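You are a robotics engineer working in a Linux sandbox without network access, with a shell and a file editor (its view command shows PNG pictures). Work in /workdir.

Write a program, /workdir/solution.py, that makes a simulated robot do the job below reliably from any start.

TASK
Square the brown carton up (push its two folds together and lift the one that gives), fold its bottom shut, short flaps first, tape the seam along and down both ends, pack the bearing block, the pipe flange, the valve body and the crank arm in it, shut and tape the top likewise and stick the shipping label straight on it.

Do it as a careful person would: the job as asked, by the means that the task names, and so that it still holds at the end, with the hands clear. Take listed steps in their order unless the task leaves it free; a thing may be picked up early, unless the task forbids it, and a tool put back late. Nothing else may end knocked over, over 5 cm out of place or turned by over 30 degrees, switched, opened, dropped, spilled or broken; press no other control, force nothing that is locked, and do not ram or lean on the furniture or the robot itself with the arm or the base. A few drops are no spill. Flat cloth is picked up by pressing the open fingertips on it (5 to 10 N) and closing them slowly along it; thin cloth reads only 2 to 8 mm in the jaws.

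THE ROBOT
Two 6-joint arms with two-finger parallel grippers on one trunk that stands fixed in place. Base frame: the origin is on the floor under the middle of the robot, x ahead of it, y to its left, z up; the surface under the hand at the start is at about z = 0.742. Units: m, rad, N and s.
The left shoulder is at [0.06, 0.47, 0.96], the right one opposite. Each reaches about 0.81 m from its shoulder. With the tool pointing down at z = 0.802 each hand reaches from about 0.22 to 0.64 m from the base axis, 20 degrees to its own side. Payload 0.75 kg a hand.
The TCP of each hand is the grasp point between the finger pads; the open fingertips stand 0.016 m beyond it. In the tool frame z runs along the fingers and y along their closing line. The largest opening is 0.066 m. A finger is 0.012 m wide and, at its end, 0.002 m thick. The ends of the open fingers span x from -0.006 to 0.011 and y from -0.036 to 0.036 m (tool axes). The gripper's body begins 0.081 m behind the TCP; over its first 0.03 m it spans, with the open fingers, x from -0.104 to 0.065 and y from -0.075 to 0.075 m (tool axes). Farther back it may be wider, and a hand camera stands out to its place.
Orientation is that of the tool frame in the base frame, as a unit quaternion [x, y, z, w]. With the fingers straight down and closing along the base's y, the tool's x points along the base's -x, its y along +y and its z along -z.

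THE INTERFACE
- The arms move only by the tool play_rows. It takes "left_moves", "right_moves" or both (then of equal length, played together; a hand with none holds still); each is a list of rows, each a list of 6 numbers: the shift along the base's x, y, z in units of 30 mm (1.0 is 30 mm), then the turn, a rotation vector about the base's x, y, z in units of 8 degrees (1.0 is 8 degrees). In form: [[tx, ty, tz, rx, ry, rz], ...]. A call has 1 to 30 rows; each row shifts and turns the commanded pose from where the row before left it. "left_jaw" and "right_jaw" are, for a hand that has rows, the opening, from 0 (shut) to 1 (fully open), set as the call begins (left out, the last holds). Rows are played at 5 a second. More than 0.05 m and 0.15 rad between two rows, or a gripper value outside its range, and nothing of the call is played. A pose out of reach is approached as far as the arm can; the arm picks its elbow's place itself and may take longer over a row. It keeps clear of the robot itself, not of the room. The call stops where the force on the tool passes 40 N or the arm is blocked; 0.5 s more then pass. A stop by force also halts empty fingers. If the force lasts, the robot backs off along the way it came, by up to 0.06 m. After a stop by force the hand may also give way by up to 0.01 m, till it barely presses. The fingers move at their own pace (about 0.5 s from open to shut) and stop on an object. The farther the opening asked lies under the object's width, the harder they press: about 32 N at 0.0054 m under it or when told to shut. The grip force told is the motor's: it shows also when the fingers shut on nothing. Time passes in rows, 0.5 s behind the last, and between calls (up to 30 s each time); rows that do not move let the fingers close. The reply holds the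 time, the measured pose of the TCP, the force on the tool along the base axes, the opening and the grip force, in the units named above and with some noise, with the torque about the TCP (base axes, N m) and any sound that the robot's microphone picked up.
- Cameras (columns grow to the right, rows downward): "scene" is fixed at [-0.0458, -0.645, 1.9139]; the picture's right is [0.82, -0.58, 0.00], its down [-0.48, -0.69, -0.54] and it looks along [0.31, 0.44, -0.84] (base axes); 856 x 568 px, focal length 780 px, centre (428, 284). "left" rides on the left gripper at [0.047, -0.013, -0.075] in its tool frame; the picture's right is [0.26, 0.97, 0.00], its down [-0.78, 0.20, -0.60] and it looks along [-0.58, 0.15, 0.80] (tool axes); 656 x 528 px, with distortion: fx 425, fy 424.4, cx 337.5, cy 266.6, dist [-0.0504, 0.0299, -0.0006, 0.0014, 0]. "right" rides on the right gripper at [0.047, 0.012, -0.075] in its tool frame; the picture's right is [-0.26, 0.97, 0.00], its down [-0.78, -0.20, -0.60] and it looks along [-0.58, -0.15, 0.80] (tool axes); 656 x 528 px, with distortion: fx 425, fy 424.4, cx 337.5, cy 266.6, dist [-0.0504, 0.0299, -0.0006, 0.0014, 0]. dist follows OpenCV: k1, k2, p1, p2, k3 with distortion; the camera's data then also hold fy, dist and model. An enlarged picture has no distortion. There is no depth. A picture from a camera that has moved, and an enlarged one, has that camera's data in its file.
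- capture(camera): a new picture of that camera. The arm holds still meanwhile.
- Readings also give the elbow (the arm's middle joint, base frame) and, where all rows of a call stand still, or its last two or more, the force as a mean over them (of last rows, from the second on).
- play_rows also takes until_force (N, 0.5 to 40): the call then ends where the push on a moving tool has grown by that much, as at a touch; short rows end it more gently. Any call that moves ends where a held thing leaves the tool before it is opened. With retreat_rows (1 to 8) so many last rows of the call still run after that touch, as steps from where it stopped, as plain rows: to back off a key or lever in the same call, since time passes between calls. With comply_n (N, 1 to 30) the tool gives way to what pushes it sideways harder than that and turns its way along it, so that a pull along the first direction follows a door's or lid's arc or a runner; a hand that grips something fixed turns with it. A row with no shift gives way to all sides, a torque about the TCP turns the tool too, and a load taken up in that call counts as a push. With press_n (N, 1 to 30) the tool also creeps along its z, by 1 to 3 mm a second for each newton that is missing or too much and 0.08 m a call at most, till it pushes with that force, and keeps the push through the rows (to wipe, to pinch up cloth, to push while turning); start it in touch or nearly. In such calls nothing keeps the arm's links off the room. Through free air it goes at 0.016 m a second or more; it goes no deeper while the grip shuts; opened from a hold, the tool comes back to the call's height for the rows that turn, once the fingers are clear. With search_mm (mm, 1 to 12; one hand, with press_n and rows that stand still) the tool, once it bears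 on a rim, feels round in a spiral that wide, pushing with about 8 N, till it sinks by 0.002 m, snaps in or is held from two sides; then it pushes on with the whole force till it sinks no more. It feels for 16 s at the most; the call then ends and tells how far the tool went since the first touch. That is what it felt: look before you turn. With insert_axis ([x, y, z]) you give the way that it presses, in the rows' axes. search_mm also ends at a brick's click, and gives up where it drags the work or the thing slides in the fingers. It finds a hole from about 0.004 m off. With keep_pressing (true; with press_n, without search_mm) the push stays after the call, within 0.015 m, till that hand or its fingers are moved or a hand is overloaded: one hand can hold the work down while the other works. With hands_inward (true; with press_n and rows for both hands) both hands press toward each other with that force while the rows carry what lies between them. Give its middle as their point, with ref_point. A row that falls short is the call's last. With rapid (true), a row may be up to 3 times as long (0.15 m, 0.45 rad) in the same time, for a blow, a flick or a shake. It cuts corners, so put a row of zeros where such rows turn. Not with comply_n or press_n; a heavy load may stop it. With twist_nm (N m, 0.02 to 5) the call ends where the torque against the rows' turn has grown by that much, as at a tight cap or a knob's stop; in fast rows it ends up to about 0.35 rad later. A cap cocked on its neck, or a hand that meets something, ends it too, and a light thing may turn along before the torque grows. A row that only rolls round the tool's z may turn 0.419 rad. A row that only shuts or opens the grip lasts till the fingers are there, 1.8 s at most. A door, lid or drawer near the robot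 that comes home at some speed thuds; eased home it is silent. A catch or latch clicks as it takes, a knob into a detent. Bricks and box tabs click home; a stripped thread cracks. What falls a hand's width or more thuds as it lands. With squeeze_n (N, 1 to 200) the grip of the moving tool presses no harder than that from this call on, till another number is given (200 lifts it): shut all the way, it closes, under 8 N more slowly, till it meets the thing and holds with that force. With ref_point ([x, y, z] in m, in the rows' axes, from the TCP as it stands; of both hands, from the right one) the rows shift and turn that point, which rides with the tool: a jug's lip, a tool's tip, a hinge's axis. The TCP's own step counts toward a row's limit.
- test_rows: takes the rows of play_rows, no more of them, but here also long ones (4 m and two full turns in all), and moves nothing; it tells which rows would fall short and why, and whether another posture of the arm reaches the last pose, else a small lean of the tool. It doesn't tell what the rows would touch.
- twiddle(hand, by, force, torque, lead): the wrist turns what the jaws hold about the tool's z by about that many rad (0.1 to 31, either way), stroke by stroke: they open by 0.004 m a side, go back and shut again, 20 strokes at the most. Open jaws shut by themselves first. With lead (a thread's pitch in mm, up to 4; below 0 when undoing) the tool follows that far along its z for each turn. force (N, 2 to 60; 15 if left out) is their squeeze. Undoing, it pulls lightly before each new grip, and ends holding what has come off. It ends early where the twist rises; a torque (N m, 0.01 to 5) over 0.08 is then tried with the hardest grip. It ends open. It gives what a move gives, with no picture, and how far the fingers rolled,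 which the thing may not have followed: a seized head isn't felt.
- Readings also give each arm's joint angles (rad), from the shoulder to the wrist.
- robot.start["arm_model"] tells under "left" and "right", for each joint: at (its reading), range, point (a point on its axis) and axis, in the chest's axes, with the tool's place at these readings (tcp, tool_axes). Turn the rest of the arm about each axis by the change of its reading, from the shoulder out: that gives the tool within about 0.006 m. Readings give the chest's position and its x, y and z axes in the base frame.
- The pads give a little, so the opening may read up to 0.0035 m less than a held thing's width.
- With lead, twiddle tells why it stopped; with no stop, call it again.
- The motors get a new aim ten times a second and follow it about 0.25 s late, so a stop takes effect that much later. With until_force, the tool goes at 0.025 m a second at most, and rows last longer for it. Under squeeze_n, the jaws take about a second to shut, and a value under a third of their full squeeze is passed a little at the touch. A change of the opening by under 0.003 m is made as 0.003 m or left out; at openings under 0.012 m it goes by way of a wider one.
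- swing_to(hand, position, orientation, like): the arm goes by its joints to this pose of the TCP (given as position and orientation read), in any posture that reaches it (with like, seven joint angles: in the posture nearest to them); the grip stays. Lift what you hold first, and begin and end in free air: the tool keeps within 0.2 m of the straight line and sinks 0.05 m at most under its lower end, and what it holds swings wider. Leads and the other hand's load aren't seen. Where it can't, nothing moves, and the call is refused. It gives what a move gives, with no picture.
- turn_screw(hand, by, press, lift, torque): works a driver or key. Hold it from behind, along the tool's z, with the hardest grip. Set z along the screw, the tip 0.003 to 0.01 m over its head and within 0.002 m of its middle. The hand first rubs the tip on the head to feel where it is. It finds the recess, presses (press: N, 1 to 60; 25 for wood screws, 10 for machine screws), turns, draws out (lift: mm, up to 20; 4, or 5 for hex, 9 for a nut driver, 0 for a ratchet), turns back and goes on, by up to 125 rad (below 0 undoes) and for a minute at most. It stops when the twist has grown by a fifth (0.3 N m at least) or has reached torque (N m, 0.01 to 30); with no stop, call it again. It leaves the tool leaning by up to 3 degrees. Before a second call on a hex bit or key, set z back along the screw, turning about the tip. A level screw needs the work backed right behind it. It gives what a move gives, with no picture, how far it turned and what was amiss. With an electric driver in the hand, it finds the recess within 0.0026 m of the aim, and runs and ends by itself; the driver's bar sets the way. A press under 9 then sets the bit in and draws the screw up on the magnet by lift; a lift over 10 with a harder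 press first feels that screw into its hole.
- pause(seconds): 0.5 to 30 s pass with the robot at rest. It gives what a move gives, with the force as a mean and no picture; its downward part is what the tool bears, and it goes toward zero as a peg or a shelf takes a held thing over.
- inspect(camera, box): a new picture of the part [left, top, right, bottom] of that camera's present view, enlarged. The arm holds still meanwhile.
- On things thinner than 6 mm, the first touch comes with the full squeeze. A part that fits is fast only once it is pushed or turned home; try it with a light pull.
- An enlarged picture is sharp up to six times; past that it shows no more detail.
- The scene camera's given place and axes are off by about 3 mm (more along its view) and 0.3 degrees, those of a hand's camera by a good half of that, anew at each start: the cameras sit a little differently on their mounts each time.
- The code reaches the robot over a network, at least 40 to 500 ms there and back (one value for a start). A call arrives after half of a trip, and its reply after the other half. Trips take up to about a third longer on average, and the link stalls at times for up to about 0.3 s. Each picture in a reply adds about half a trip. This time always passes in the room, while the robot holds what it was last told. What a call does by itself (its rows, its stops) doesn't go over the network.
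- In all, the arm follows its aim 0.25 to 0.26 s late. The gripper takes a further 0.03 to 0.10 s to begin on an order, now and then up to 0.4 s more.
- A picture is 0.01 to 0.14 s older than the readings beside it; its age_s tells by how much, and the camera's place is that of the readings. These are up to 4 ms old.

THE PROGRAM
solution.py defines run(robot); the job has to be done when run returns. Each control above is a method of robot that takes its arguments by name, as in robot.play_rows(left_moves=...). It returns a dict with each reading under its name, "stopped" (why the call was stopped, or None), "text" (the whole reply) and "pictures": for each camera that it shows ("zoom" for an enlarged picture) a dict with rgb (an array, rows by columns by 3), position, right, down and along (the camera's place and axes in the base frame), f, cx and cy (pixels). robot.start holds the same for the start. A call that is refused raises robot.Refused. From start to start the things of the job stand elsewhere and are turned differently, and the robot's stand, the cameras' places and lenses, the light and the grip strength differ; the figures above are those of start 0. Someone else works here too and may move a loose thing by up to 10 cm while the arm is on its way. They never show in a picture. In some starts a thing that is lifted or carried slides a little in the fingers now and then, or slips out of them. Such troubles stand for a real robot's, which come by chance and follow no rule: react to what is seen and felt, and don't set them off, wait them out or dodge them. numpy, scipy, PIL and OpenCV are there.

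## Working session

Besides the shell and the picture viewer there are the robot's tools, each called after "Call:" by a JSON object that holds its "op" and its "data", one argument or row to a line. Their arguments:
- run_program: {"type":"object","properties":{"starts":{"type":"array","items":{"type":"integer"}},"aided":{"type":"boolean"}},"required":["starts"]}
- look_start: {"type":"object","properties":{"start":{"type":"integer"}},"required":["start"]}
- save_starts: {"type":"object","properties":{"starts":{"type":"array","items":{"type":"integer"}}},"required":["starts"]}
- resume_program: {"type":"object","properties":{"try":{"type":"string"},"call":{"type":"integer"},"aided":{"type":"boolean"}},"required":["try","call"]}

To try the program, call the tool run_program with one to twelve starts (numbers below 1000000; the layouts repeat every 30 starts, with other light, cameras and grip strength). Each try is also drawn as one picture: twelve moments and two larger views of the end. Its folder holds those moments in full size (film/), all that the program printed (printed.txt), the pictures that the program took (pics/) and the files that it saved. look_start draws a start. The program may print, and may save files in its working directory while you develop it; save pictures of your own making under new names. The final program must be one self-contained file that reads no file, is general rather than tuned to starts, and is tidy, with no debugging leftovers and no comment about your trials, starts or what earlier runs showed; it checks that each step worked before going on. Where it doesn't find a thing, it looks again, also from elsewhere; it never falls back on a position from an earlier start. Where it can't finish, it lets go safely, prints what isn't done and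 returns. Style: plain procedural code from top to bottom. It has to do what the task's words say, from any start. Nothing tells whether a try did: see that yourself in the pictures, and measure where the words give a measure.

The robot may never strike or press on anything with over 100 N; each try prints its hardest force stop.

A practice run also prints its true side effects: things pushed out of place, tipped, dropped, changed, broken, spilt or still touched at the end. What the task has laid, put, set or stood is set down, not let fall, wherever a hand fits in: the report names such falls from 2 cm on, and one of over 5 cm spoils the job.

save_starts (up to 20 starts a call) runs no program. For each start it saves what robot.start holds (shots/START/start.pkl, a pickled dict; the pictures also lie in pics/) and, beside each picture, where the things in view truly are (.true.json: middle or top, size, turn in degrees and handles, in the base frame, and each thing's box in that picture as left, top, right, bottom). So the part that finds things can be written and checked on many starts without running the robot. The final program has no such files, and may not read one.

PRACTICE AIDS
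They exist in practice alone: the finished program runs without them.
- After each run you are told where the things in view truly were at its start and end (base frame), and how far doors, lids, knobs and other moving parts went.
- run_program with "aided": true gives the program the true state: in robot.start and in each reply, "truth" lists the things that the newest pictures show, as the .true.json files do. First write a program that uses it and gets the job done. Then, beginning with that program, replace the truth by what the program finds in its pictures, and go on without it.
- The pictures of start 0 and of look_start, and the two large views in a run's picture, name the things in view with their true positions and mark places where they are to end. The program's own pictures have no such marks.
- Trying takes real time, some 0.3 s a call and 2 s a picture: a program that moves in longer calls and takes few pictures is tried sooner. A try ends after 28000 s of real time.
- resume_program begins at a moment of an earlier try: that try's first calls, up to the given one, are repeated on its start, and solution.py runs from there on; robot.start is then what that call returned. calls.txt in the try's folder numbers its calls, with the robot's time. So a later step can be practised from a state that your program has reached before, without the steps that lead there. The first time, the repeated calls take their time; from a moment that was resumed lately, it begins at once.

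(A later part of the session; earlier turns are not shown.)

```bash
cd /workdir; cat src/things.py src/label.py; cat tools/go.sh tools/lg.sh tools/last.sh tools/ed.py
```

```text
from carton import *

# ---------------------------------------------------------------- the other things on the bench


def chain(points, z, shut=True):
    """Lines through points given in mm, at a height."""
    p = np.column_stack([points, np.full(len(points), z)]) / 1000
    return np.stack([p, np.roll(p, -1, 0)], 1)[:len(p) - (not shut)]


def arc(x, y, radius, first=0, last=360):
    angles = np.linspace(first, last, max(3, int(abs(last - first) * min(radius, 15) / 200)) + 1) * DEG
    return np.column_stack([x + radius * np.cos(angles), y + radius * np.sin(angles)])


def ring(x, y, radius, z):
    return chain(arc(x, y, radius), z, False)


def hole(x, y, radius, z):
    return chain(arc(x, y, radius, 360, 0), z, False)


def mirrored(quarter):
    half = np.vstack([quarter, quarter[::-1] * vec(-1, 1)])
    return np.vstack([half, -half])


def shape(hand, lines, blocks, colour="pale"):
    return {"hand": hand, "colour": colour, "lines": np.vstack(lines), "solids": np.array([block(b[::2], b[1::2]) for b in blocks]) / 1000}


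# Each thing's frame lies on the bench under its middle. Its lines are those of its upper faces; its blocks enclose it.
SHAPES = {
    "bearing block": shape("left", [chain([(20.5, 11.5), (37, 11.5), (37, 20.5), (-37, 20.5), (-37, 11.5), (-20.5, 11.5), *arc(0, -2, 18.5, 185, 355)], 27),
                                    hole(0, -2, 10, 27)], [(-42, 42, 11, 21, 0, 28), (-20, 20, -21, 11, 0, 27)]),
    "valve body": shape("left", [chain(mirrored(vec((24, 14), (20, 18))), 34), hole(0, 0, 9, 34)], [(-24, 24, -18, 18, 0, 34), (-36, 36, -12, 12, 5, 29)]),
    "pipe flange": shape("right", [chain(mirrored(vec((38, 8), (12, 22))), 8), hole(28, 0, 4.5, 8), hole(-28, 0, 4.5, 8), hole(0, 0, 10, 32)],
                         [(-38, 38, -12, 12, 0, 8), (-22, 22, -21, 21, 0, 8), (-13, 13, -13, 13, 8, 32)]),
    "crank arm": shape("right", [chain(arc(-30.5, 0, 14.5, 40, 320), 24, False), hole(-30.5, 0, 7, 24), hole(35, 0, 4, 16),
                                 chain([(-17, -8.5), (26, -5.5), *arc(35, 0, 10, -135, 135), (26, 5.5), (-17, 8.5)], 16, False)],
                       [(-44, -17, -14, 14, 0, 24), (-17, 45, -10, 10, 0, 17)]),
    "tape gun": shape("right", [ring(35.5, 9.2, 37, 54), chain([(-30, -7), (-153, -7), (-153, -29), (-30, -29)], 43, False)],
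                      [(-154, -20, -29, -7, 0, 46), (-20, 90, -45, 63, 0, 58), (90, 154, -62, 0, 0, 54)], "red"),
    "label": shape("left", [chain(mirrored(vec((57, 38))), 75)], [(-33, 86, -60, 60, 0, 75), (-57, -33, -38, 38, 72, 76)]),
}
PARTS = ("bearing block", "valve body", "pipe flange", "crank arm")


def thing_frame(x, y, yaw, z=TABLE_Z):
    return pose((x, y, z), rz(yaw))


def search_thing(view, name, z, xs, ys):
    """The place and turn at which a thing's lines best match the edges in a view, and how well."""
    lines, cell = SHAPES[name]["lines"], xs[1] - xs[0]
    counts = np.maximum(np.round(np.linalg.norm(lines[:, 1] - lines[:, 0], axis=1) / cell), 1).astype(int)
    points = np.vstack([a + (np.arange(n)[:, None] + 0.5) / n * (b - a) for (a, b), n in zip(lines, counts)])
    inward = np.repeat([unit(np.cross(EZ, b - a)) for a, b in lines], counts, 0)
    image, slopes = cv2.GaussianBlur(colour(view, SHAPES[name]["colour"]), (0, 0), 1.2), {}
    for level in np.unique(points[:, 2].round(4)):
        laid, seen = ground_map(view, image, z + level, xs, ys)
        slope = np.array(np.gradient(laid)) * cv2.erode(seen.astype(np.uint8), np.ones((3, 3), np.uint8))
        slopes[level] = (slope / np.hypot(np.hypot(*slope), 0.08)).astype(np.float32)
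    half, best = int(np.abs(points[:, :2]).max() * 1.45 / cell) + 1, (-1.0, None)
    for yaw in np.arange(-np.pi, np.pi, 2.2 / half * 1.45):
        cells, ways, total = np.round(points @ rz(yaw).T / cell).astype(int) + half, inward @ rz(yaw).T, 0.0
        for level, slope in slopes.items():
            own = points[:, 2].round(4) == level
            for k in (0, 1):
                kernel = np.zeros((2 * half + 1,) * 2, np.float32)
                np.add.at(kernel, (cells[own, 0], cells[own, 1]), ways[own, k] / len(points))
                total = total + cv2.filter2D(slope[k], -1, kernel, borderType=cv2.BORDER_CONSTANT)
        i, j = np.unravel_index(np.argmax(total), total.shape)
        if total[i, j] > best[0]:
            best = (total[i, j], vec(xs[i], ys[j], yaw))
    return best[1], best[0]


def fit_thing(S, views, name, place, z=TABLE_Z):
    """A thing's frame fitted from a first guess, and the share of its lines that agrees."""
    def model(x):
        return [(SHAPES[name]["colour"], at(thing_frame(*x, z), SHAPES[name]["lines"]))]

    x, _, counts = fit_outlines(S, model, place, (0.01, 0.01, 0.2), views, (9, 6, 4, 3), 4)
    show_fit(views, model(x))
    return thing_frame(*x, z), counts[:, 1].sum() / max(counts[:, 0].sum(), 25)


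def overhead(hand, target, distance, swing=0.0):
    """A pose from which the hand's camera looks down on the target, as steeply as the arm's reach allows."""
    bearing = bearing_of(target - shoulder(hand))
    poses = (viewing_pose(hand, target, distance, leaning(tilt * DEG, bearing, bearing + swing + np.pi / 2)) for tilt in range(-15, 40, 5))
    return best_of(poses, lambda T: ease(hand, [T])[0] / 0.4)[0]


def spot(S, view, name, middle, span, z=TABLE_Z):
    """The frame of a thing that this view shows within a span of the middle, or None."""
    xs, ys = (np.arange(c - span, c + span, 0.002) for c in middle[:2])
    place, score = search_thing(view, name, z, xs, ys)
    frame, share = fit_thing(S, [view], name, place, z) if score > 0.5 else (None, 0.0)
    note("spot", name, place, score, share)
    if score + share < 1.35:
        return None
    return frame @ pose(R=rz(np.pi)) if name == "label" and frame[0, 0] < 0 else frame


def remember(S, name, frame):
    S["things"][name], S["solids"][name] = frame, at(frame, SHAPES[name]["solids"])


def scan(S, names):
    """Look over the bench from one place after another till all these things are seen; returns those that weren't."""
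    names = list(names)
    for x, y, swing in ((0.42, 0.37, 0), (0.30, 0.28, 25), (0.32, 0.50, 0), (0.52, 0.28, -25), (0.52, 0.52, 0), (0.42, 0.40, 70), (0.36, 0.16, 0)):
        targets = {hand: vec(x, y * SIDE[hand], TABLE_Z) for hand in HANDS if any(SHAPES[name]["hand"] == hand for name in names)}
        if not targets:
            break
        travel(S, **{hand: overhead(hand, target, 0.42, SIDE[hand] * swing * DEG) for hand, target in targets.items()}, floor=1.0,
               jaws={hand: JAW for hand in targets})
        rest(S)
        views = {hand: look(S, hand) for hand in targets}
        for name in list(names):
            frame = spot(S, views[SHAPES[name]["hand"]], name, targets[SHAPES[name]["hand"]], 0.26)
            if frame is not None:
                remember(S, name, frame)
                names.remove(name)
    return names


def find_thing(S, name, distance):
    """Look at a thing from close by; where it isn't at its place, search the bench for it."""
    hand = SHAPES[name]["hand"]
    for _ in range(3):
        if name in S["things"]:
            middle = S["things"][name][:3, 3] + 0.02 * EZ
            travel(S, **{hand: overhead(hand, middle, distance)}, floor=0.97, jaws={hand: JAW})
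            rest(S)
            frame = spot(S, look(S, hand), name, middle, 0.14)
            if frame is not None:
                remember(S, name, frame)
                if np.linalg.norm(frame[:2, 3] - middle[:2]) < 0.04:
                    return frame
                continue
        if scan(S, [name]):
            break
    raise Trouble("the %s can't be found" % name)


def still_there(S, name):
    """Whether the hand that hovers over a thing sees it at its place."""
    frame = S["things"][name]
    rest(S)
    seen, share = fit_thing(S, [look(S, SHAPES[name]["hand"])], name, vec(*frame[:2, 3], bearing_of(frame[:3, 0])))
    note("still there", name, share, gap(frame, seen))
    return share > 0.4 and gap(frame, seen)[0] < 0.007
from seam import *

# ---------------------------------------------------------------- the label

LABEL_SIZE, LABEL_TOP, LABEL_BITE, LABEL_PITCH = vec(0.114, 0.076), 0.075, 0.014, 20 * DEG
LABEL_FREE = LABEL_SIZE[0] - LABEL_BITE


def pinch_frame(flat, pitch=LABEL_PITCH):
    """Frame between the pads where they pinch a flat label's near end: x along the label, which slopes down there."""
    return flat @ pose((LABEL_BITE - LABEL_SIZE[0] / 2, 0, 0), ry(pitch))


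def label_goal(box):
    """The label lies along the seam on the carton's left half."""
    return seam_frame(box) @ pose((0, -0.034, 0), rz(np.pi))


def hanging_label(bend):
    """The outline of the label in the frame of its pinch, as its own weight bends it."""
    angles = bend * (1 - np.linspace(0.9, 0.1, 5) ** 3)
    spine = np.vstack([-LABEL_BITE * EX, np.zeros(3), np.cumsum(np.column_stack([np.cos(angles), 0 * angles, -np.sin(angles)]), 0) * LABEL_FREE / 5])
    corners = np.vstack([spine - LABEL_SIZE[1] / 2 * EY, spine[::-1] + LABEL_SIZE[1] / 2 * EY])
    return np.stack([corners, np.roll(corners, -1, 0)], 1)


def take_label(S, goal):
    """Pinch the end that stands out from the feeder and peel the label off. Returns the tool in the frame of the pinch."""
    flat = shifted(find_thing(S, "label", 0.28), LABEL_TOP * EZ)
    grips = [tip_pose(np.zeros(3), rz(yaw * DEG) @ axes(EX, roll * EZ)) for yaw in (0, 10, 20, -10, 30) for roll in (1, -1)]
    grip, score = best_of(grips, lambda grip: ease("left", [pinch_frame(flat) @ grip, pinch_frame(goal) @ grip])[0] / 0.6,
                          lambda grip: room_for(shifted(pinch_frame(flat) @ grip, -0.03 * flat[:3, 0]), np.concatenate([box_solids(S["box"]), ROBOT_TRUNK]), 0.03) / 0.015)
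    note("label grip", score, grip[:3, 2], grip[:3, 1])
    T, back = pinch_frame(flat) @ grip, -flat[:3, 0]
    travel(S, left=shifted(T, 0.04 * back + 0.06 * EZ), floor=0.86, jaws={"left": 0.03})
    go(S, "left", shifted(T, 0.03 * back))
    settle(S, "left")
    go(S, "left", T, step=0.008)
    settle(S, "left", within=0.0012)
    peek(S, "open")
    set_jaw(S, "left", 0.0, 5)
    S["taken"]["left"] = (T, 0.0)
    go(S, "left", [shifted(T, 0.01 * EZ + 0.003 * back), shifted(T, 0.04 * EZ + 0.005 * back)], step=0.006)
    go(S, "left", shifted(T, 0.14 * EZ + 0.01 * back), step=0.02)
    return grip


def fit_label(S, grip, goal):
    """Look at the hanging label with the other hand. Returns the tool in the frame of the pinch and the label's bend."""
    def model(x):
        return [("pale", at(tool(S, "left") @ inv(grip) @ pose(x[:3], rz(x[3])), hanging_label(x[4])))]

    target = at(tool(S, "left") @ inv(grip), 0.045 * EX)
    for swing in (0.0, 40 * DEG):
        travel(S, right=overhead("right", target, 0.28, swing), floor=goal[2, 3] + 0.16, jaws={"right": JAW})
        rest(S, 1.0)
        view = look(S, "right")
        fits = [fit_outlines(S, model, vec(0, 0, 0, yaw, 22 * DEG), (0.005, 0.005, 0.002, 0.15, 0.1), [view], (30, 20, 12, 8, 5, 4), 4) for yaw in (0, -0.25, 0.25)]
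        x, _, counts = max(fits, key=lambda fit: fit[2][0, 1])
        note("label fit", x[:3] * 1000, x[3:] / DEG, counts)
        show_fit([view], model(x))
        if counts[0, 1] > max(0.5 * counts[0, 0], 30):
            return inv(pose((*x[:2], 0), rz(x[3]))) @ grip, x[4]
    raise Trouble("the label isn't in the jaws")


def lay_label(S, goal, grip, bend):
    """The hanging end tacks first; the hand draws back as it sinks, so that the label lies down without a fold."""
    ahead, _, up = ry(LABEL_PITCH) @ hanging_label(bend)[6, 0]
    poses = [shifted(pinch_frame(goal) @ grip, height * EZ + (LABEL_FREE - ahead) * min(1.0, height / -up) ** 2 * goal[:3, 0])
             for height in (0.015 - up, *np.linspace(-up, 0.010, 7))]
    go(S, "left", poses[0], step=0.01)
    settle(S, "left", within=0.0012)
    go(S, "left", poses[1:], step=0.006)
    peek(S, "laid")


def let_go_of_label(S, goal):
    """The right fingertips hold the label down while the left ones draw out from under it."""
    poses = [goal @ tip_pose(np.zeros(3), leaning(tilt * DEG, towards * DEG, closing * DEG)) for tilt in (15, 25) for towards in (120, 150, 90) for closing in range(0, 360, 45)]
    T = best_of(poses, lambda T: ease("right", [T])[0] / 0.6, lambda T: room_for(T, at(S["aim"]["left"], hand_solids(0.02))) / 0.02)[0]
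    travel(S, right=shifted(T, 0.05 * EZ), floor=goal[2, 3] + 0.05, jaws={"right": 0.0})
    go(S, "right", shifted(T, 0.01 * EZ))
    settle(S, "right")
    S["push"]["right"] = -6 * EZ
    go(S, "right", [T] * 3, step=0.003)
    release(S, "left", 0.008)
    start = S["aim"]["left"]
    go(S, "left", shifted(start, -0.026 * goal[:3, 0]), step=0.004)
    S["push"]["right"] = np.zeros(3)
    move(S, [shifted(start, -0.04 * goal[:3, 0] + 0.02 * EZ), shifted(start, -0.05 * goal[:3, 0] + 0.12 * EZ)], shifted(T, 0.03 * EZ), step=0.015)
    travel(S, left=parked("left"), floor=0.95)


def press_label(S, goal):
    """Dab the label down all over with the two fingertips."""
    def spots(R):
        return [goal @ tip_pose(along * EX, R) for along in np.linspace(-0.05, 0.05, 8)]

    turns = [ry(tilt * DEG) @ axes(-EZ, sense * EY) for tilt in (0, -12, 12, -24) for sense in (1, -1)]
    hand, R = best_of([(hand, R) for R in turns for hand in ("right", "left")], lambda way: ease(way[0], [shifted(T, 0.012 * EZ) for T in spots(way[1])[::7]])[0] / 0.5)[0]
    note("dab", hand, R[:, 2])
    travel(S, **{hand: shifted(spots(R)[0], 0.04 * EZ), other_hand(hand): parked(other_hand(hand))}, floor=goal[2, 3] + 0.04)
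    for way, opening in ((1, 0.0), (-1, 0.028), (1, 0.056)):
        go(S, hand, shifted(spots(R)[::way][0], 0.012 * EZ), jaw=opening)
        settle(S, hand)
        for T in spots(R)[::way]:
            S["push"][hand] = np.zeros(3)
            go(S, hand, [shifted(S["aim"][hand], (T[2, 3] + 0.010 - S["aim"][hand][2, 3]) * EZ)] * 2 + [shifted(T, 0.010 * EZ), shifted(T, 0.004 * EZ)])
            S["push"][hand] = -7 * EZ
            go(S, hand, [T] * 2)
        S["push"][hand] = np.zeros(3)
        go(S, hand, shifted(T, 0.012 * EZ), step=0.004)
    go(S, hand, shifted(T, 0.06 * EZ), jaw=JAW)


def seen_label(S, goal):
    """How far the label on the carton lies from its goal: along, across and in turn; or None."""
    travel(S, right=overhead("right", goal[:3, 3], 0.26), left=parked("left"), floor=goal[2, 3] + 0.06, jaws={"right": JAW})
    rest(S)
    frame = spot(S, look(S, "right"), "label", goal[:3, 3], 0.08, goal[2, 3] - LABEL_TOP)
    if frame is None:
        return None
    return vec(*(inv(goal) @ frame)[:2, 3], wrap(2 * bearing_of((inv(goal) @ frame)[:3, 0])) / 2)


def fetch_label(S):
    grip = take_label(S, label_goal(S["box"]))
    goal = label_goal(find_carton(S, S["box"], hands=["right"]))
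    travel(S, left=shifted(pinch_frame(goal) @ grip, 0.10 * EZ + 0.02 * goal[:3, 0]), floor=goal[2, 3] + 0.08)
    settle(S, "left")
    lay_label(S, goal, *fit_label(S, grip, goal))
    let_go_of_label(S, goal)
    press_label(S, goal)


def stick_label(S):
    for _ in range(3):
        attempt(S, fetch_label)
        off = seen_label(S, label_goal(find_carton(S, S["box"])))
        note("label off", off)
        if off is not None:
            break
    if off is None or abs(off[2]) > 5 * DEG:
        raise Trouble("the label isn't straight on the carton")
#!/bin/bash
# usage: [P=1] go.sh [run tag] [last] : write the dev driver
cd /workdir
if [ -n "$2" ]; then A="first='$2',run='$1',"; grep "== saved $2 " runs/$1/log.txt; fi
[ -n "$3" ] && A="${A}last='$3',"
[ -n "$P" ] && A="${A}pics=True,"
cat > solution.py <<EOT
import sys; sys.path[:0]=['/workdir/src','/workdir/tools']
from main import *
from dev import *
hook()
def run(robot):
    drive(robot,STEPS,$A)
EOT
python3 -c "import solution"
#!/bin/bash
# usage: lg.sh run [from-tag] [exclude regex] : the log without the chatty lines
d=/workdir/runs/$1; [ -z "$1" ] && d=$(ls -d /workdir/runs/* | tail -1); echo $d
if [ -n "$2" ]; then sed -n "/== saved $2 /,\$p" $d/log.txt; else cat $d/log.txt; fi | grep -v "^glide\|^bear\|^spot\|^r \|^sweep\|^cpu\|^lower\|^span${3:+\\|$3}" | cut -c1-${W:-230} | tail -${N:-150}
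#!/bin/bash
# usage: last.sh [run] [glob] [cols] [scale] : log + montage of newest run
d=${1:-$(ls -d /workdir/runs/* | tail -1)}; [ -d "$d" ] || d=/workdir/runs/$1; echo $d
cut -c1-${W:-330} $d/log.txt | tail -${N:-60}
cd $d; f=$(ls ${2:-s_*.png} 2>/dev/null); [ -n "$f" ] && python3 /workdir/tools/mont.py /tmp/m.png ${3:-3} ${4:-0.6} $f
exit 0
def edit(path,*pairs):
    path='/workdir/src/'+path
    s=open(path).read()
    for a,b in pairs:
        assert s.count(a)==1,(path,s.count(a),a)
        s=s.replace(a,b)
    open(path,'w').write(s)
def between(path,start,end,new):
    """replace from start up to (not including) end; end None = to the end of file"""
    path='/workdir/src/'+path
    s=open(path).read(); assert s.count(start)==1,(path,s.count(start),start)
    i=s.index(start); j=s.index(end,i+1) if end else len(s)
    open(path,'w').write(s[:i]+new+s[j:])
```

```bash
cd /workdir; cat src/square.py
```

```text
from label import *

# ---------------------------------------------------------------- squaring up

FOLD_LIMIT = 135 * DEG
# Tilt, bearing of the fingers and bearing of their closing line, as the left hand turns out of the rising wall's way.
LEFT_TURNS = vec((25, 31, -14), (24, 45, 30), (19, 80, 65), (12, 90, 90)) * DEG


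def wedge_point(grip):
    """The end of the outer finger's pad, with the jaws open: the wedge that takes a fold at its hinge line."""
    return vec(0.004, SIDE[grip["hand"]] * (-1 if grip["rolled"] else 1) * JAW / 2, 0.016)


def wedge(S, grip):
    return at(inv(grip["frame"]), at(tool(S, grip["hand"]), wedge_point(grip)))


def wedge_pose(grip, u, z, tilt, towards, closing, out=0.0):
    R = grip["frame"][:3, :3] @ ry(-SIDE[grip["hand"]] * out) @ leaning(tilt, towards, closing + (0.0 if grip["rolled"] else np.pi))
    return pose(at(grip["frame"], (u, grip["v"], z)) - R @ wedge_point(grip), R)


def upper_fold(left, fold):
    """Where the fold that gives lies, for the other one at u = left."""
    return vec(left + LENGTH + WIDTH * np.cos(fold), BOARD + WIDTH * np.sin(fold))


def turn_poses(grip, u):
    return [wedge_pose(grip, u - back, 0.001, *turn) for turn, back in zip(LEFT_TURNS, (0, 0.002, 0.004, 0.004))]


def stop_pose(grip, u, z, fold):
    """The left hand as a stop at the lower fold, leaning away as far as the rising wall needs."""
    return wedge_pose(grip, u, z, *LEFT_TURNS[-1], max(0.0, fold - (42 if grip["rolled"] else 54) * DEG))


def lifting_pose(grip, u, z, fold=0.0):
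    return wedge_pose(grip, u, z, 18 * DEG, np.pi, 0.0, max(0.0, fold - 60 * DEG) / 4)


def squaring_grips(frame):
    """Where along its fold each hand takes it, and the way round that suits its arm best."""
    grips = []
    for hand, v in (("left", np.clip(0.15 * frame[0, 0], -0.03, 0.03)), ("right", -0.03)):
        ways = [{"hand": hand, "frame": frame, "v": v, "rolled": rolled} for rolled in (False, True)]
        for grip in ways:
            if hand == "left":
                grip["poses"] = turn_poses(grip, -0.117) + [stop_pose(grip, u, 0.01, a * DEG) for u, a in ((-0.09, 55), (-0.06, 70), (-0.03, 84))]
            else:
                grip["poses"] = [lifting_pose(grip, *upper_fold(u, a * DEG), a * DEG) for u, a in ((-0.11, 0), (-0.02, 84), (-0.02, 135))]
        grips.append(max(ways, key=lambda grip: ease(hand, grip["poses"])[0]))
    return grips


def squeeze_folds(S, low, high, fold, force, down=0.0):
    """Set both hands to push along the line between the two folds."""
    along = low["frame"][:3, :3] @ unit(np.insert(upper_fold(0, fold), 1, high["v"] - low["v"]))
    force = min(force, strongest_push(S, "right", along))
    S["push"] = {"left": min(0.7 * force, strongest_push(S, "left", along) * 0.8) * along * vec(1, 1, 0) - down * EZ, "right": -force * along}


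def spare(S, low, high, fold):
    """By how much the wedges stand farther apart than the folds would at this angle."""
    span = np.linalg.norm(wedge(S, high) - wedge(S, low))
    return span - np.hypot(np.linalg.norm(upper_fold(0, fold) - (0, BOARD)), high["v"] - low["v"])


def slide_onto_fold(S, high, start, end, level):
    """Bring the right wedge in level, putting its height right on the way."""
    S["push"]["right"] = np.zeros(3)
    go(S, "right", lifting_pose(high, start, level), step=0.008)
    for u in np.arange(start - 0.005, end, -0.005):
        go(S, "right", lifting_pose(high, u, level), step=0.005)
        note("glide", wedge(S, high) * 1000, level * 1000)
        S["bias"]["right"][2] += np.clip(0.55 * (level - wedge(S, high)[2]), -0.003, 0.003)


def break_open(S, low, high, mat):
    """Push the flat carton's folds together at their hinge lines and lift the right one. Returns whether it gave."""
    for height in (0.0092, 0.0078, 0.0106, 0.0092):
        stop = wedge(S, low)[0]
        slide_onto_fold(S, high, min(stop + 0.412, 0.292), stop + 0.366, mat + height)
        u, _, z = wedge(S, high)
        squeeze_folds(S, low, high, FLAT_FOLD, 18.0, 9.0)
        move(S, turn_poses(low, stop)[0], [lifting_pose(high, u, z)] * 3)
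        before = spare(S, low, high, FLAT_FOLD)
        move(S, turn_poses(low, stop)[0], lifting_pose(high, u - 0.002, z + 0.028), step=0.004)
        shrunk = before - spare(S, low, high, FLAT_FOLD)
        note("lifted", height, S["push"]["right"], wedge(S, low) * 1000, wedge(S, high) * 1000, before * 1000, shrunk * 1000)
        peek(S, "lifted")
        if abs(before) < 0.008 and 0.001 < shrunk < 0.005:
            return True
        squeeze_folds(S, low, high, FLAT_FOLD, 3.0, 9.0)
        move(S, turn_poses(low, stop)[0], lifting_pose(high, u, z), step=0.005)
        if abs(before) > 0.008 or shrunk > 0.005:
            break
    return False


def raise_walls(S, low, high, fold):
    """Go on pushing the folds together till the walls stand upright, shoving the carton clear of the left side's things."""
    stop = wedge(S, low)[0]
    over = wedge(S, high)[2] - upper_fold(0, fold)[1]

    def lifted(angle, shift=0.0):
        return lifting_pose(high, *upper_fold(stop + 0.005 + shift, angle) + (0, over), angle)

    before = spare(S, low, high, fold)
    squeeze_folds(S, low, high, 38 * DEG, 6.0, 4.0)
    move(S, stop_pose(low, stop, 0.001, 0.0), [lifted(a) for a in np.linspace(fold, 38 * DEG, 4)[1:]], step=0.006)
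    note("38", wedge(S, low) * 1000, wedge(S, high) * 1000, before, spare(S, low, high, 38 * DEG))
    peek(S, "38")
    if abs(spare(S, low, high, 38 * DEG) - before) > 0.009:
        squeeze_folds(S, low, high, fold, 3.0, 4.0)
        move(S, stop_pose(low, stop, 0.001, 0.0), lifted(fold), step=0.008)
        return False
    squeeze_folds(S, low, high, 84 * DEG, 4.0)
    steps = [(a * DEG, 0.095 * (a - 38) / 46) for a in np.linspace(38, 84, 7)[1:]]
    move(S, [stop_pose(low, stop + shift, 0.007, a) for a, shift in steps], [lifted(a, shift) for a, shift in steps], step=0.008)
    note("84", wedge(S, low) * 1000, wedge(S, high) * 1000)
    peek(S, "84")
    return True


def overbend(S, low, high):
    """The right wedge alone takes the creases as far as they go, since they spring back, and lets them return."""
    turn, corner, left = high["frame"][:3, :3], wedge(S, high), wedge(S, low)[0] + 0.008
    fold = np.arccos(np.clip((corner[0] - left - LENGTH) / WIDTH, -1, 1))
    over = corner[2] - upper_fold(left, fold)[1]

    def sweep(start, end, press, drive):
        radial = turn @ vec(np.cos(end), 0, np.sin(end))
        S["push"]["right"] = -press * radial + drive * np.cross(radial, turn[:, 1])
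        go(S, "right", [lifting_pose(high, *upper_fold(left, a) + (0, over), a) for a in np.linspace(start, end, 5)[1:]], step=0.008)
        note("sweep", end / DEG, wedge(S, high) * 1000, S["reply"]["right_contact_force"])

    sweep(fold, 90 * DEG, 12.0, 1.5)
    S["push"]["left"] = np.zeros(3)
    go(S, "left", [shifted(S["aim"]["left"], k * turn @ vec(-0.04, 0, 0.07)) for k in (1, 3)])
    peek(S, "off")
    sweep(90 * DEG, 102 * DEG, 8.0, 1.5)
    sweep(102 * DEG, 116 * DEG, 1.0, 1.5)
    peek(S, "116")
    sweep(116 * DEG, FOLD_LIMIT, 0.0, 3.0)
    peek(S, "135")
    rest(S, 30)
    peek(S, "135")
    sweep(FOLD_LIMIT, 95 * DEG, 0.0, 0.0)
    go(S, "right", [shifted(S["aim"]["right"], turn @ vec(0.06, 0, up)) for up in (0.002, 0.06)], step=0.012)
    peek(S, "free")


def push_square(S, T, fold):
    """One go at squaring the carton that lies at T with its walls at this angle."""
    low, high = squaring_grips(T @ pose((0, 0, -BOARD)))
    flat = fold < 8 * DEG
    left, corner = turn_poses(low, -LENGTH / 2 - 0.007)[0 if flat else -1], upper_fold(-LENGTH / 2, fold)
    right, up = lifting_pose(high, corner[0] + 0.032, 0.0 if flat else corner[1]), 0.10 * EZ
    travel(S, [shifted(left, up)] + low["poses"][0 if flat else 3:], [shifted(right, up)] + high["poses"], jaws={"left": JAW, "right": JAW})
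    move(S, [shifted(left, 0.02 * EZ), shifted(left, 0.01 * EZ)], [shifted(right, 0.02 * EZ), shifted(right, 0.01 * EZ)], step=0.02)
    settle(S, "left")
    S["push"]["left"] = -9 * EZ
    go(S, "left", left, step=0.004)
    if flat:
        feel(S, "right", -EZ, 0.024)
        note("mat", wedge(S, high) * 1000)
        if not break_open(S, low, high, wedge(S, high)[2]):
            return
        fold = 12.5 * DEG
        squeeze_folds(S, low, high, fold, 10.0, 6.0)
        move(S, turn_poses(low, wedge(S, low)[0])[1:], S["aim"]["right"], turn=0.1)
        peek(S, "spun")
    else:
        slide_onto_fold(S, high, corner[0] + 0.032, wedge(S, low)[0] + corner[0] + LENGTH / 2, corner[1] - 0.002)
    if raise_walls(S, low, high, fold):
        overbend(S, low, high)


def lying_box(x, fold, shift=0.0):
    """The lying carton whose front wall has this place, shifted along its length."""
    return carton_state("lying", *at(lying(*x), (shift + WIDTH / 2 * np.cos(fold), 0, 0))[:2], x[2], fold)


def front_place(box):
    return vec(*front_frame(box)[:2, 3], box["place"][2])


def squaring_ratings(S, x):
    """How well the flat carton lies there for squaring: on the mat, within both arms' reach and with room for the hands."""
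    low, high = squaring_grips(lying(*x) @ pose((0, 0, -BOARD)))
    things, stop = obstacles(S), at(lying(*x), (-LENGTH / 2 - 0.007, low["v"], 0))
    return [ease("left", low["poses"])[0] / 0.55, ease("right", high["poses"])[0] / 0.7,
            *(MAT_SIZE / 2 - abs(stop[:2] - S["mat"])) / 0.012, (0.075 - abs(x[0] - S["mat"][0])) / 0.04,
            min(room_for(T, things, JAW) for T in (low["poses"][0], low["poses"][2], stop_pose(low, -0.117, 0.001, 0.0))) / 0.014,
            room_for(lifting_pose(high, 0.285, 0.0), things, JAW) / 0.010, clearance(flat_model(x)[0][1], things) / 0.012]


def drag_flat(S, start, goal):
    """Press on the flat carton with both hands and slide it over the mat."""
    frames, steps = [blend(lying(*start), lying(*goal), s) for s in np.linspace(0, 1, 6)], {}
    for hand, u, z in (("left", -0.05, 0.005), ("right", 0.105, 0.008)):
        grips = [tip_pose(vec(u, 0, z), leaning(20 * DEG, (1 - SIDE[hand]) * np.pi / 2 + SIDE[hand] * aside * DEG, closing * DEG))
                 for aside in (30, 60, 0) for closing in (90, -90, 60, -120, 120, -60)]
        grip = best_of(grips, lambda grip: (SIDE[hand] * (0.0275 - at(grip, HAND_HULL)[:, 0])).min() / 0.01,
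                       lambda grip: ease(hand, [F @ grip for F in frames[::5]])[0] / 0.5, lambda grip: min(room_over_bench(S, F @ grip) for F in frames[::5]) / 0.015)[0]
        pull = 1.2 * unit(at(frames[-1] @ grip, TIP) - at(frames[0] @ grip, TIP))
        steps[hand] = [(shifted(frames[0] @ grip, 0.015 * EZ), np.zeros(3))] + [(F @ grip, (k > 0) * pull - 5 * EZ) for k, F in enumerate(frames)] + [(frames[-1] @ grip, -2 * EZ)]
    come_to_flaps(S, steps, {hand: 0.0 for hand in HANDS}, 0.08)
    bear_along(S, {hand: steps[hand][1:] for hand in HANDS}, most=2.5)
    withdraw(S, *HANDS)


def square_up(S):
    """Square the carton, after sliding it to where the hands have room, till its walls stay near upright."""
    box, drags = S["box"], 0
    for _ in range(9):
        x, flat = front_place(box), box["fold"] < 8 * DEG
        note("ratings", np.round(squaring_ratings(S, x), 2))
        if flat and drags < 3 and min(squaring_ratings(S, x)) < 0.65:
            starts = [x] + [vec(ahead, aside, yaw * DEG) for ahead in S["mat"][0] + vec(-0.02, 0.02) for aside in (-0.03, 0.0, 0.03) for yaw in (-5, 5, 15)]
            goal, score = climb(starts, (0.012, 0.012, 0.05), lambda place: squaring_ratings(S, place), rounds=70)
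            note("drag", goal, score, np.round(squaring_ratings(S, goal), 2))
            if min(squaring_ratings(S, goal)) > min(squaring_ratings(S, x)) + 0.2:
                attempt(S, drag_flat, x, goal)
                box, drags = find_carton(S, lying_box(goal, FLAT_FOLD), box, fold_spread=0.01), drags + 1
                peek(S, "dragged")
                continue
        if attempt(S, push_square, lying(*x), FLAT_FOLD if flat else box["fold"]):
            withdraw(S, *HANDS)
        box = find_carton(S, *(lying_box(x, fold * DEG, shift) for fold, shift in ((86, 0.095), (2, 0), (18, 0), (35, 0.04), (60, 0.08))), fold_spread=0.25)
        peek(S, "squared")
        if box["fold"] > 76 * DEG:
            return
    raise Trouble("the carton doesn't stay square")
```

```bash
cd /workdir; ls runs/099_start1 | head -80 | tr '\n' ' '; N=70 W=260 tools/lg.sh 099_start1 | head -70; grep -n "stopp\|left the" runs/099_start1/calls.txt | head
```

```text
calls.txt f_001.png f_002.png f_003.png f_004.png f_005.png f_006.png f_007.png f_008.png f_009.png f_010.png f_011.png f_012.png f_013.png f_014.png f_015.png f_016.png film film.png log.txt pics printed.txt s_059_above.png s_060_start.png s_061_swung.png s_062_free.png s_063_above.png s_064_start.png s_065_right down.png s_066_held.png s_067_long.png s_068_STOP.png s_069_taped.png s_070_above.png s_071_start.png s_072_STOP.png s_073_above.png s_074_start.png s_075_right down.png s_076_held.png s_077_long.png s_078_stood.png s_079_far.png s_080_middle.png s_081_left off.png s_082_left on.png s_083_edge.png s_084_near.png s_085_off.png s_086_nose.png s_087_laid.png s_088_taped.png solution.py state_tape2.pkl /workdir/runs/099_start1
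swing plan 1.3208 [0.0, 30.0, 90.0, 0.0, -30.0, 90.0]
above [0.388, 0.043, 0.794] -26.0 90 ftf=-44 ktf=-42 ltf=84 lw=88 rtf=88
start [0.388, 0.043, 0.794] -26.0 90 ftf=-44 ktf=-42 ltf=84 lw=88 rtf=88
swung [0.373, 0.027, 0.794] -22.0 90 ftf=37 ktf=57 ltf=88 lw=88 rtf=88
free [0.367, 0.026, 0.794] -20.0 90 ftf=5 ktf=18 ltf=84 lw=88 rtf=88
carton is upright [0.3415, -0.0502] [70.6, 91.4, 18.3, 5.0] 0.91
long plan 1.0135 [-45.0, 180.0, 16.6231, -44.652, 39.1171] [0.0408, 0.0055]
above [0.367, 0.026, 0.794] -20.0 90 ftf=5 ktf=18 ltf=84 lw=88 rtf=88
start [0.367, 0.026, 0.794] -20.0 90 ftf=5 ktf=18 ltf=84 lw=88 rtf=88
right down [0.367, 0.026, 0.794] -20.0 90 ftf=5 ktf=90 ltf=90 lw=88 rtf=90
held [3.661, 2.4988, 1.0353, 4.8337, 0.8877, 6.7974]
held [0.367, 0.026, 0.794] -20.0 90 ftf=90 ktf=90 ltf=90 lw=88 rtf=90
carton is upright [0.3418, -0.0495] [70.5, 91.6, 90.4, 86.5] 0.95
long [0.367, 0.026, 0.794] -20.0 90 ftf=90 ktf=90 ltf=90 lw=88 rtf=90
still there tape gun 0.8815 [0.0023, 0.0148]
raise 0.4252
stopped stopped in row 8 (right hand): the held thing left the tool; the comma [['right', [0.4673, -0.3974, 0.8347], [-10.8922, 2.0444, 25.3222], [10.4851, 20.2254, 104.221, 0.8021, 53.5716, -152.6933], [3.3, 1.1, -0.4]]]
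STOP [0.367, 0.025, 0.794] -20.0 90 ftf=90 ktf=90 ltf=90 lw=88
!! trouble the arms were stopped in row 8 (right hand): the held thing left the tool; the commanded pose is now the measured one
!! trouble the tape gun has slipped out of the hand
carton is upright [0.3414, -0.0501] [70.5, 91.4, 51.5, 53.8] 0.95
taped [0.367, 0.026, 0.794] -20.0 90 ftf=53 ktf=53 ltf=88 lw=88 rtf=88
long plan 1.0101 [-45.0, 180.0, 16.6231, -44.652, 39.1171] [0.0408, 0.0055]
posture differs right [51.7794, 5.0334, 139.1477, 136.4467, 32.1148, -89.4206] [46.5556, -1.5121, 120.6342, 57.3264, 37.8878, -13.0033]
above [0.367, 0.026, 0.794] -20.0 90 ftf=53 ktf=53 ltf=88 lw=88 rtf=88
start [0.367, 0.026, 0.794] -20.0 90 ftf=68 ktf=53 ltf=89 lw=88 rtf=88
stopped stopped in row 6 (right hand): the force on the tool passed its limit  [['left', [0.2878, -0.0068, 0.8821], [-2.8765, -5.3397, 4.5966], [79.2974, 26.2988, 98.3196, -58.2125, 44.9772, -81.1881], [-0.4, -6.7, 0.9]], ['right', [0.2787, -0.0541, 0.8495], [
STOP [0.372, 0.031, 0.794] -22.0 90 ftf=56 ktf=90 ltf=90 lw=88 rtf=90
!! trouble the arms were stopped in row 6 (right hand): the force on the tool passed its limit at 40 N (the readings are from after the stop); the commanded pose is now the measured one
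carton is upright [0.3439, -0.0432] [68.0, 91.5, 52.6, 53.2] 0.93
long plan 1.0151 [-45.0, 180.0, 16.6231, -44.652, 39.1171] [0.0408, 0.0055]
above [0.372, 0.031, 0.794] -22.0 90 ftf=53 ktf=53 ltf=88 lw=88 rtf=88
start [0.372, 0.031, 0.794] -22.0 90 ftf=66 ktf=53 ltf=89 lw=88 rtf=88
right down [0.372, 0.031, 0.794] -22.0 90 ftf=53 ktf=90 ltf=90 lw=88 rtf=90
held [0.8606, 2.7051, 0.8563, 3.2341, 0.0244, -1.7447]
held [0.372, 0.031, 0.794] -22.0 90 ftf=90 ktf=90 ltf=90 lw=88 rtf=90
carton is upright [0.3439, -0.0428] [68.0, 91.6, 90.3, 85.9] 0.94
long [0.372, 0.031, 0.794] -22.0 90 ftf=90 ktf=90 ltf=90 lw=88 rtf=90
still there tape gun 0.8873 [0.0026, 0.0159]
raise 0.4471
stood [0.373, 0.031, 0.794] -22.0 90 ftf=90 ktf=90 ltf=90 lw=89
grip [-1.3222, -0.692, 4.1151] [0.1687, 0.9224, -0.3905] 38.0772 [[1.6, 287, 114], [0.9, 294, 141], [1.8, 285, 115]]
grip [-0.1907, -0.1749, 0.5188] [0.0588, -0.1483, 0.0169] 38.2255 [[-0.1, 305, 131], [-0.9, 304, 125], [0.2, 295, 125]]
far [0.373, 0.031, 0.794] -22.0 90 ftf=90 ktf=90 ltf=90 lw=89
grip [-2.8224, -0.078, -0.0508] [0.1077, -2.1191, -0.5791] 40.3428 [[-2.4, 315, 137], [-2.5, 321, 134], [-2.1, 308, 137]]
middle [0.373, 0.03, 0.794] -22.0 90 ftf=90 ktf=90 ltf=90 lw=89
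left off [0.373, 0.03, 0.794] -22.0 90 ftf=90 ktf=90 ltf=90 lw=89 rtf=90
left on [0.373, 0.03, 0.794] -22.0 90 ftf=90 ktf=90 ltf=90 rtf=90
edge [0.373, 0.03, 0.794] -22.0 90 ftf=90 ktf=90 ltf=90 rtf=90
grip [-1.0972, -0.1215, -0.3304] [-0.5985, -0.5178, 0.6889] 40.8661 [[-0.5, 317, 111], [-12.7, 400, 122], [5.3, 286, 99]]
near [0.373, 0.03, 0.794] -22.0 90 ftf=90 ktf=90 ltf=90 rtf=90
grip [-0.284, -0.2848, 0.0982] [-0.1537, 1.9648, 1.4807] 38.8996 [[1.7, 302, 109], [-14.2, 416, 124], [2.0, 308, 126]]
off [0.373, 0.03, 0.794] -22.0 90 ftf=90 ktf=90 ltf=90 lw=89 rtf=90
whole True
grip [1.5382, 0.3727, -1.1928] [0.5032, -12.4044, -1.1887] 51.3096 [[-12.4, 375, 144], [-12.6, 387, 148], [-12.2, 372, 137]]
lay 0.4057
nose [0.373, 0.03, 0.794] -22.0 90 ftf=90 ktf=90 ltf=90 lw=89 rtf=90
laid [-0.7454, -1.3412, 1.0313, 2.3176, -1.5721, -6.4147]
laid [0.373, 0.03, 0.794] -22.0 90 ftf=90 ktf=90 ltf=90 lw=89 rtf=90
carton is upright [0.3445, -0.0448] [68.2, 91.4, 85.8, 85.7] 0.89
taped [0.373, 0.03, 0.794] -22.0 90 ftf=90 ktf=90 ltf=90 lw=89 rtf=90
end view -1 1.2679 [27.371, 112.266, 260.9018] 0.2266 [1.3178, 1.547, 1.8899]
end view 1 1.3262 [25.0, 0.0, 45.0] 0.25 [1.4479, 1.5148, 1.5]
tape [0.73, 0.64, 0.62, 0.8, 0.71, 0.71, 0.71, 0.7, 0.72, 0.72, 0.73, 0.73, 0.71, 0.73, 0.68, 0.83, 0.76, 0.76]
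== saved tape2 call 864 t 1401.4
```

```bash
cd /workdir; sed -n '655,690p' runs/099_start1/calls.txt | cut -c1-260; cat runs/099_start1/printed.txt | head
```

```text
655 1065.9 s play_rows
656 1067.2 s play_rows
657 1068.4 s play_rows
658 1069.6 s play_rows
659 1070.8 s play_rows
660 1072.0 s play_rows
661 1073.3 s play_rows
662 1074.3 s play_rows
663 1075.7 s play_rows
664 1078.0 s play_rows
665 1078.3 s inspect
666 1082.9 s play_rows
667 1084.2 s pause
668 1084.5 s capture
669 1084.9 s inspect
670 1085.6 s inspect
671 1089.2 s play_rows
672 1090.5 s pause
673 1090.8 s capture
674 1100.3 s play_rows
675 1101.7 s play_rows
676 1103.0 s pause
677 1103.3 s capture
678 1104.9 s play_rows
679 1106.0 s play_rows
680 1107.0 s play_rows
681 1110.2 s play_rows
682 1113.0 s play_rows
683 1113.3 s inspect
684 1114.7 s play_rows
685 1117.0 s play_rows
686 1119.6 s play_rows
687 1120.8 s pause
688 1122.2 s play_rows
689 1124.2 s play_rows
690 1125.4 s play_rows
the arms were stopped in row 8 (right hand): the held thing left the tool; the commanded pose is now the measured one
the tape gun has slipped out of the hand
the arms were stopped in row 6 (right hand): the force on the tool passed its limit at 40 N (the readings are from after the stop); the commanded pose is now the measured one
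```

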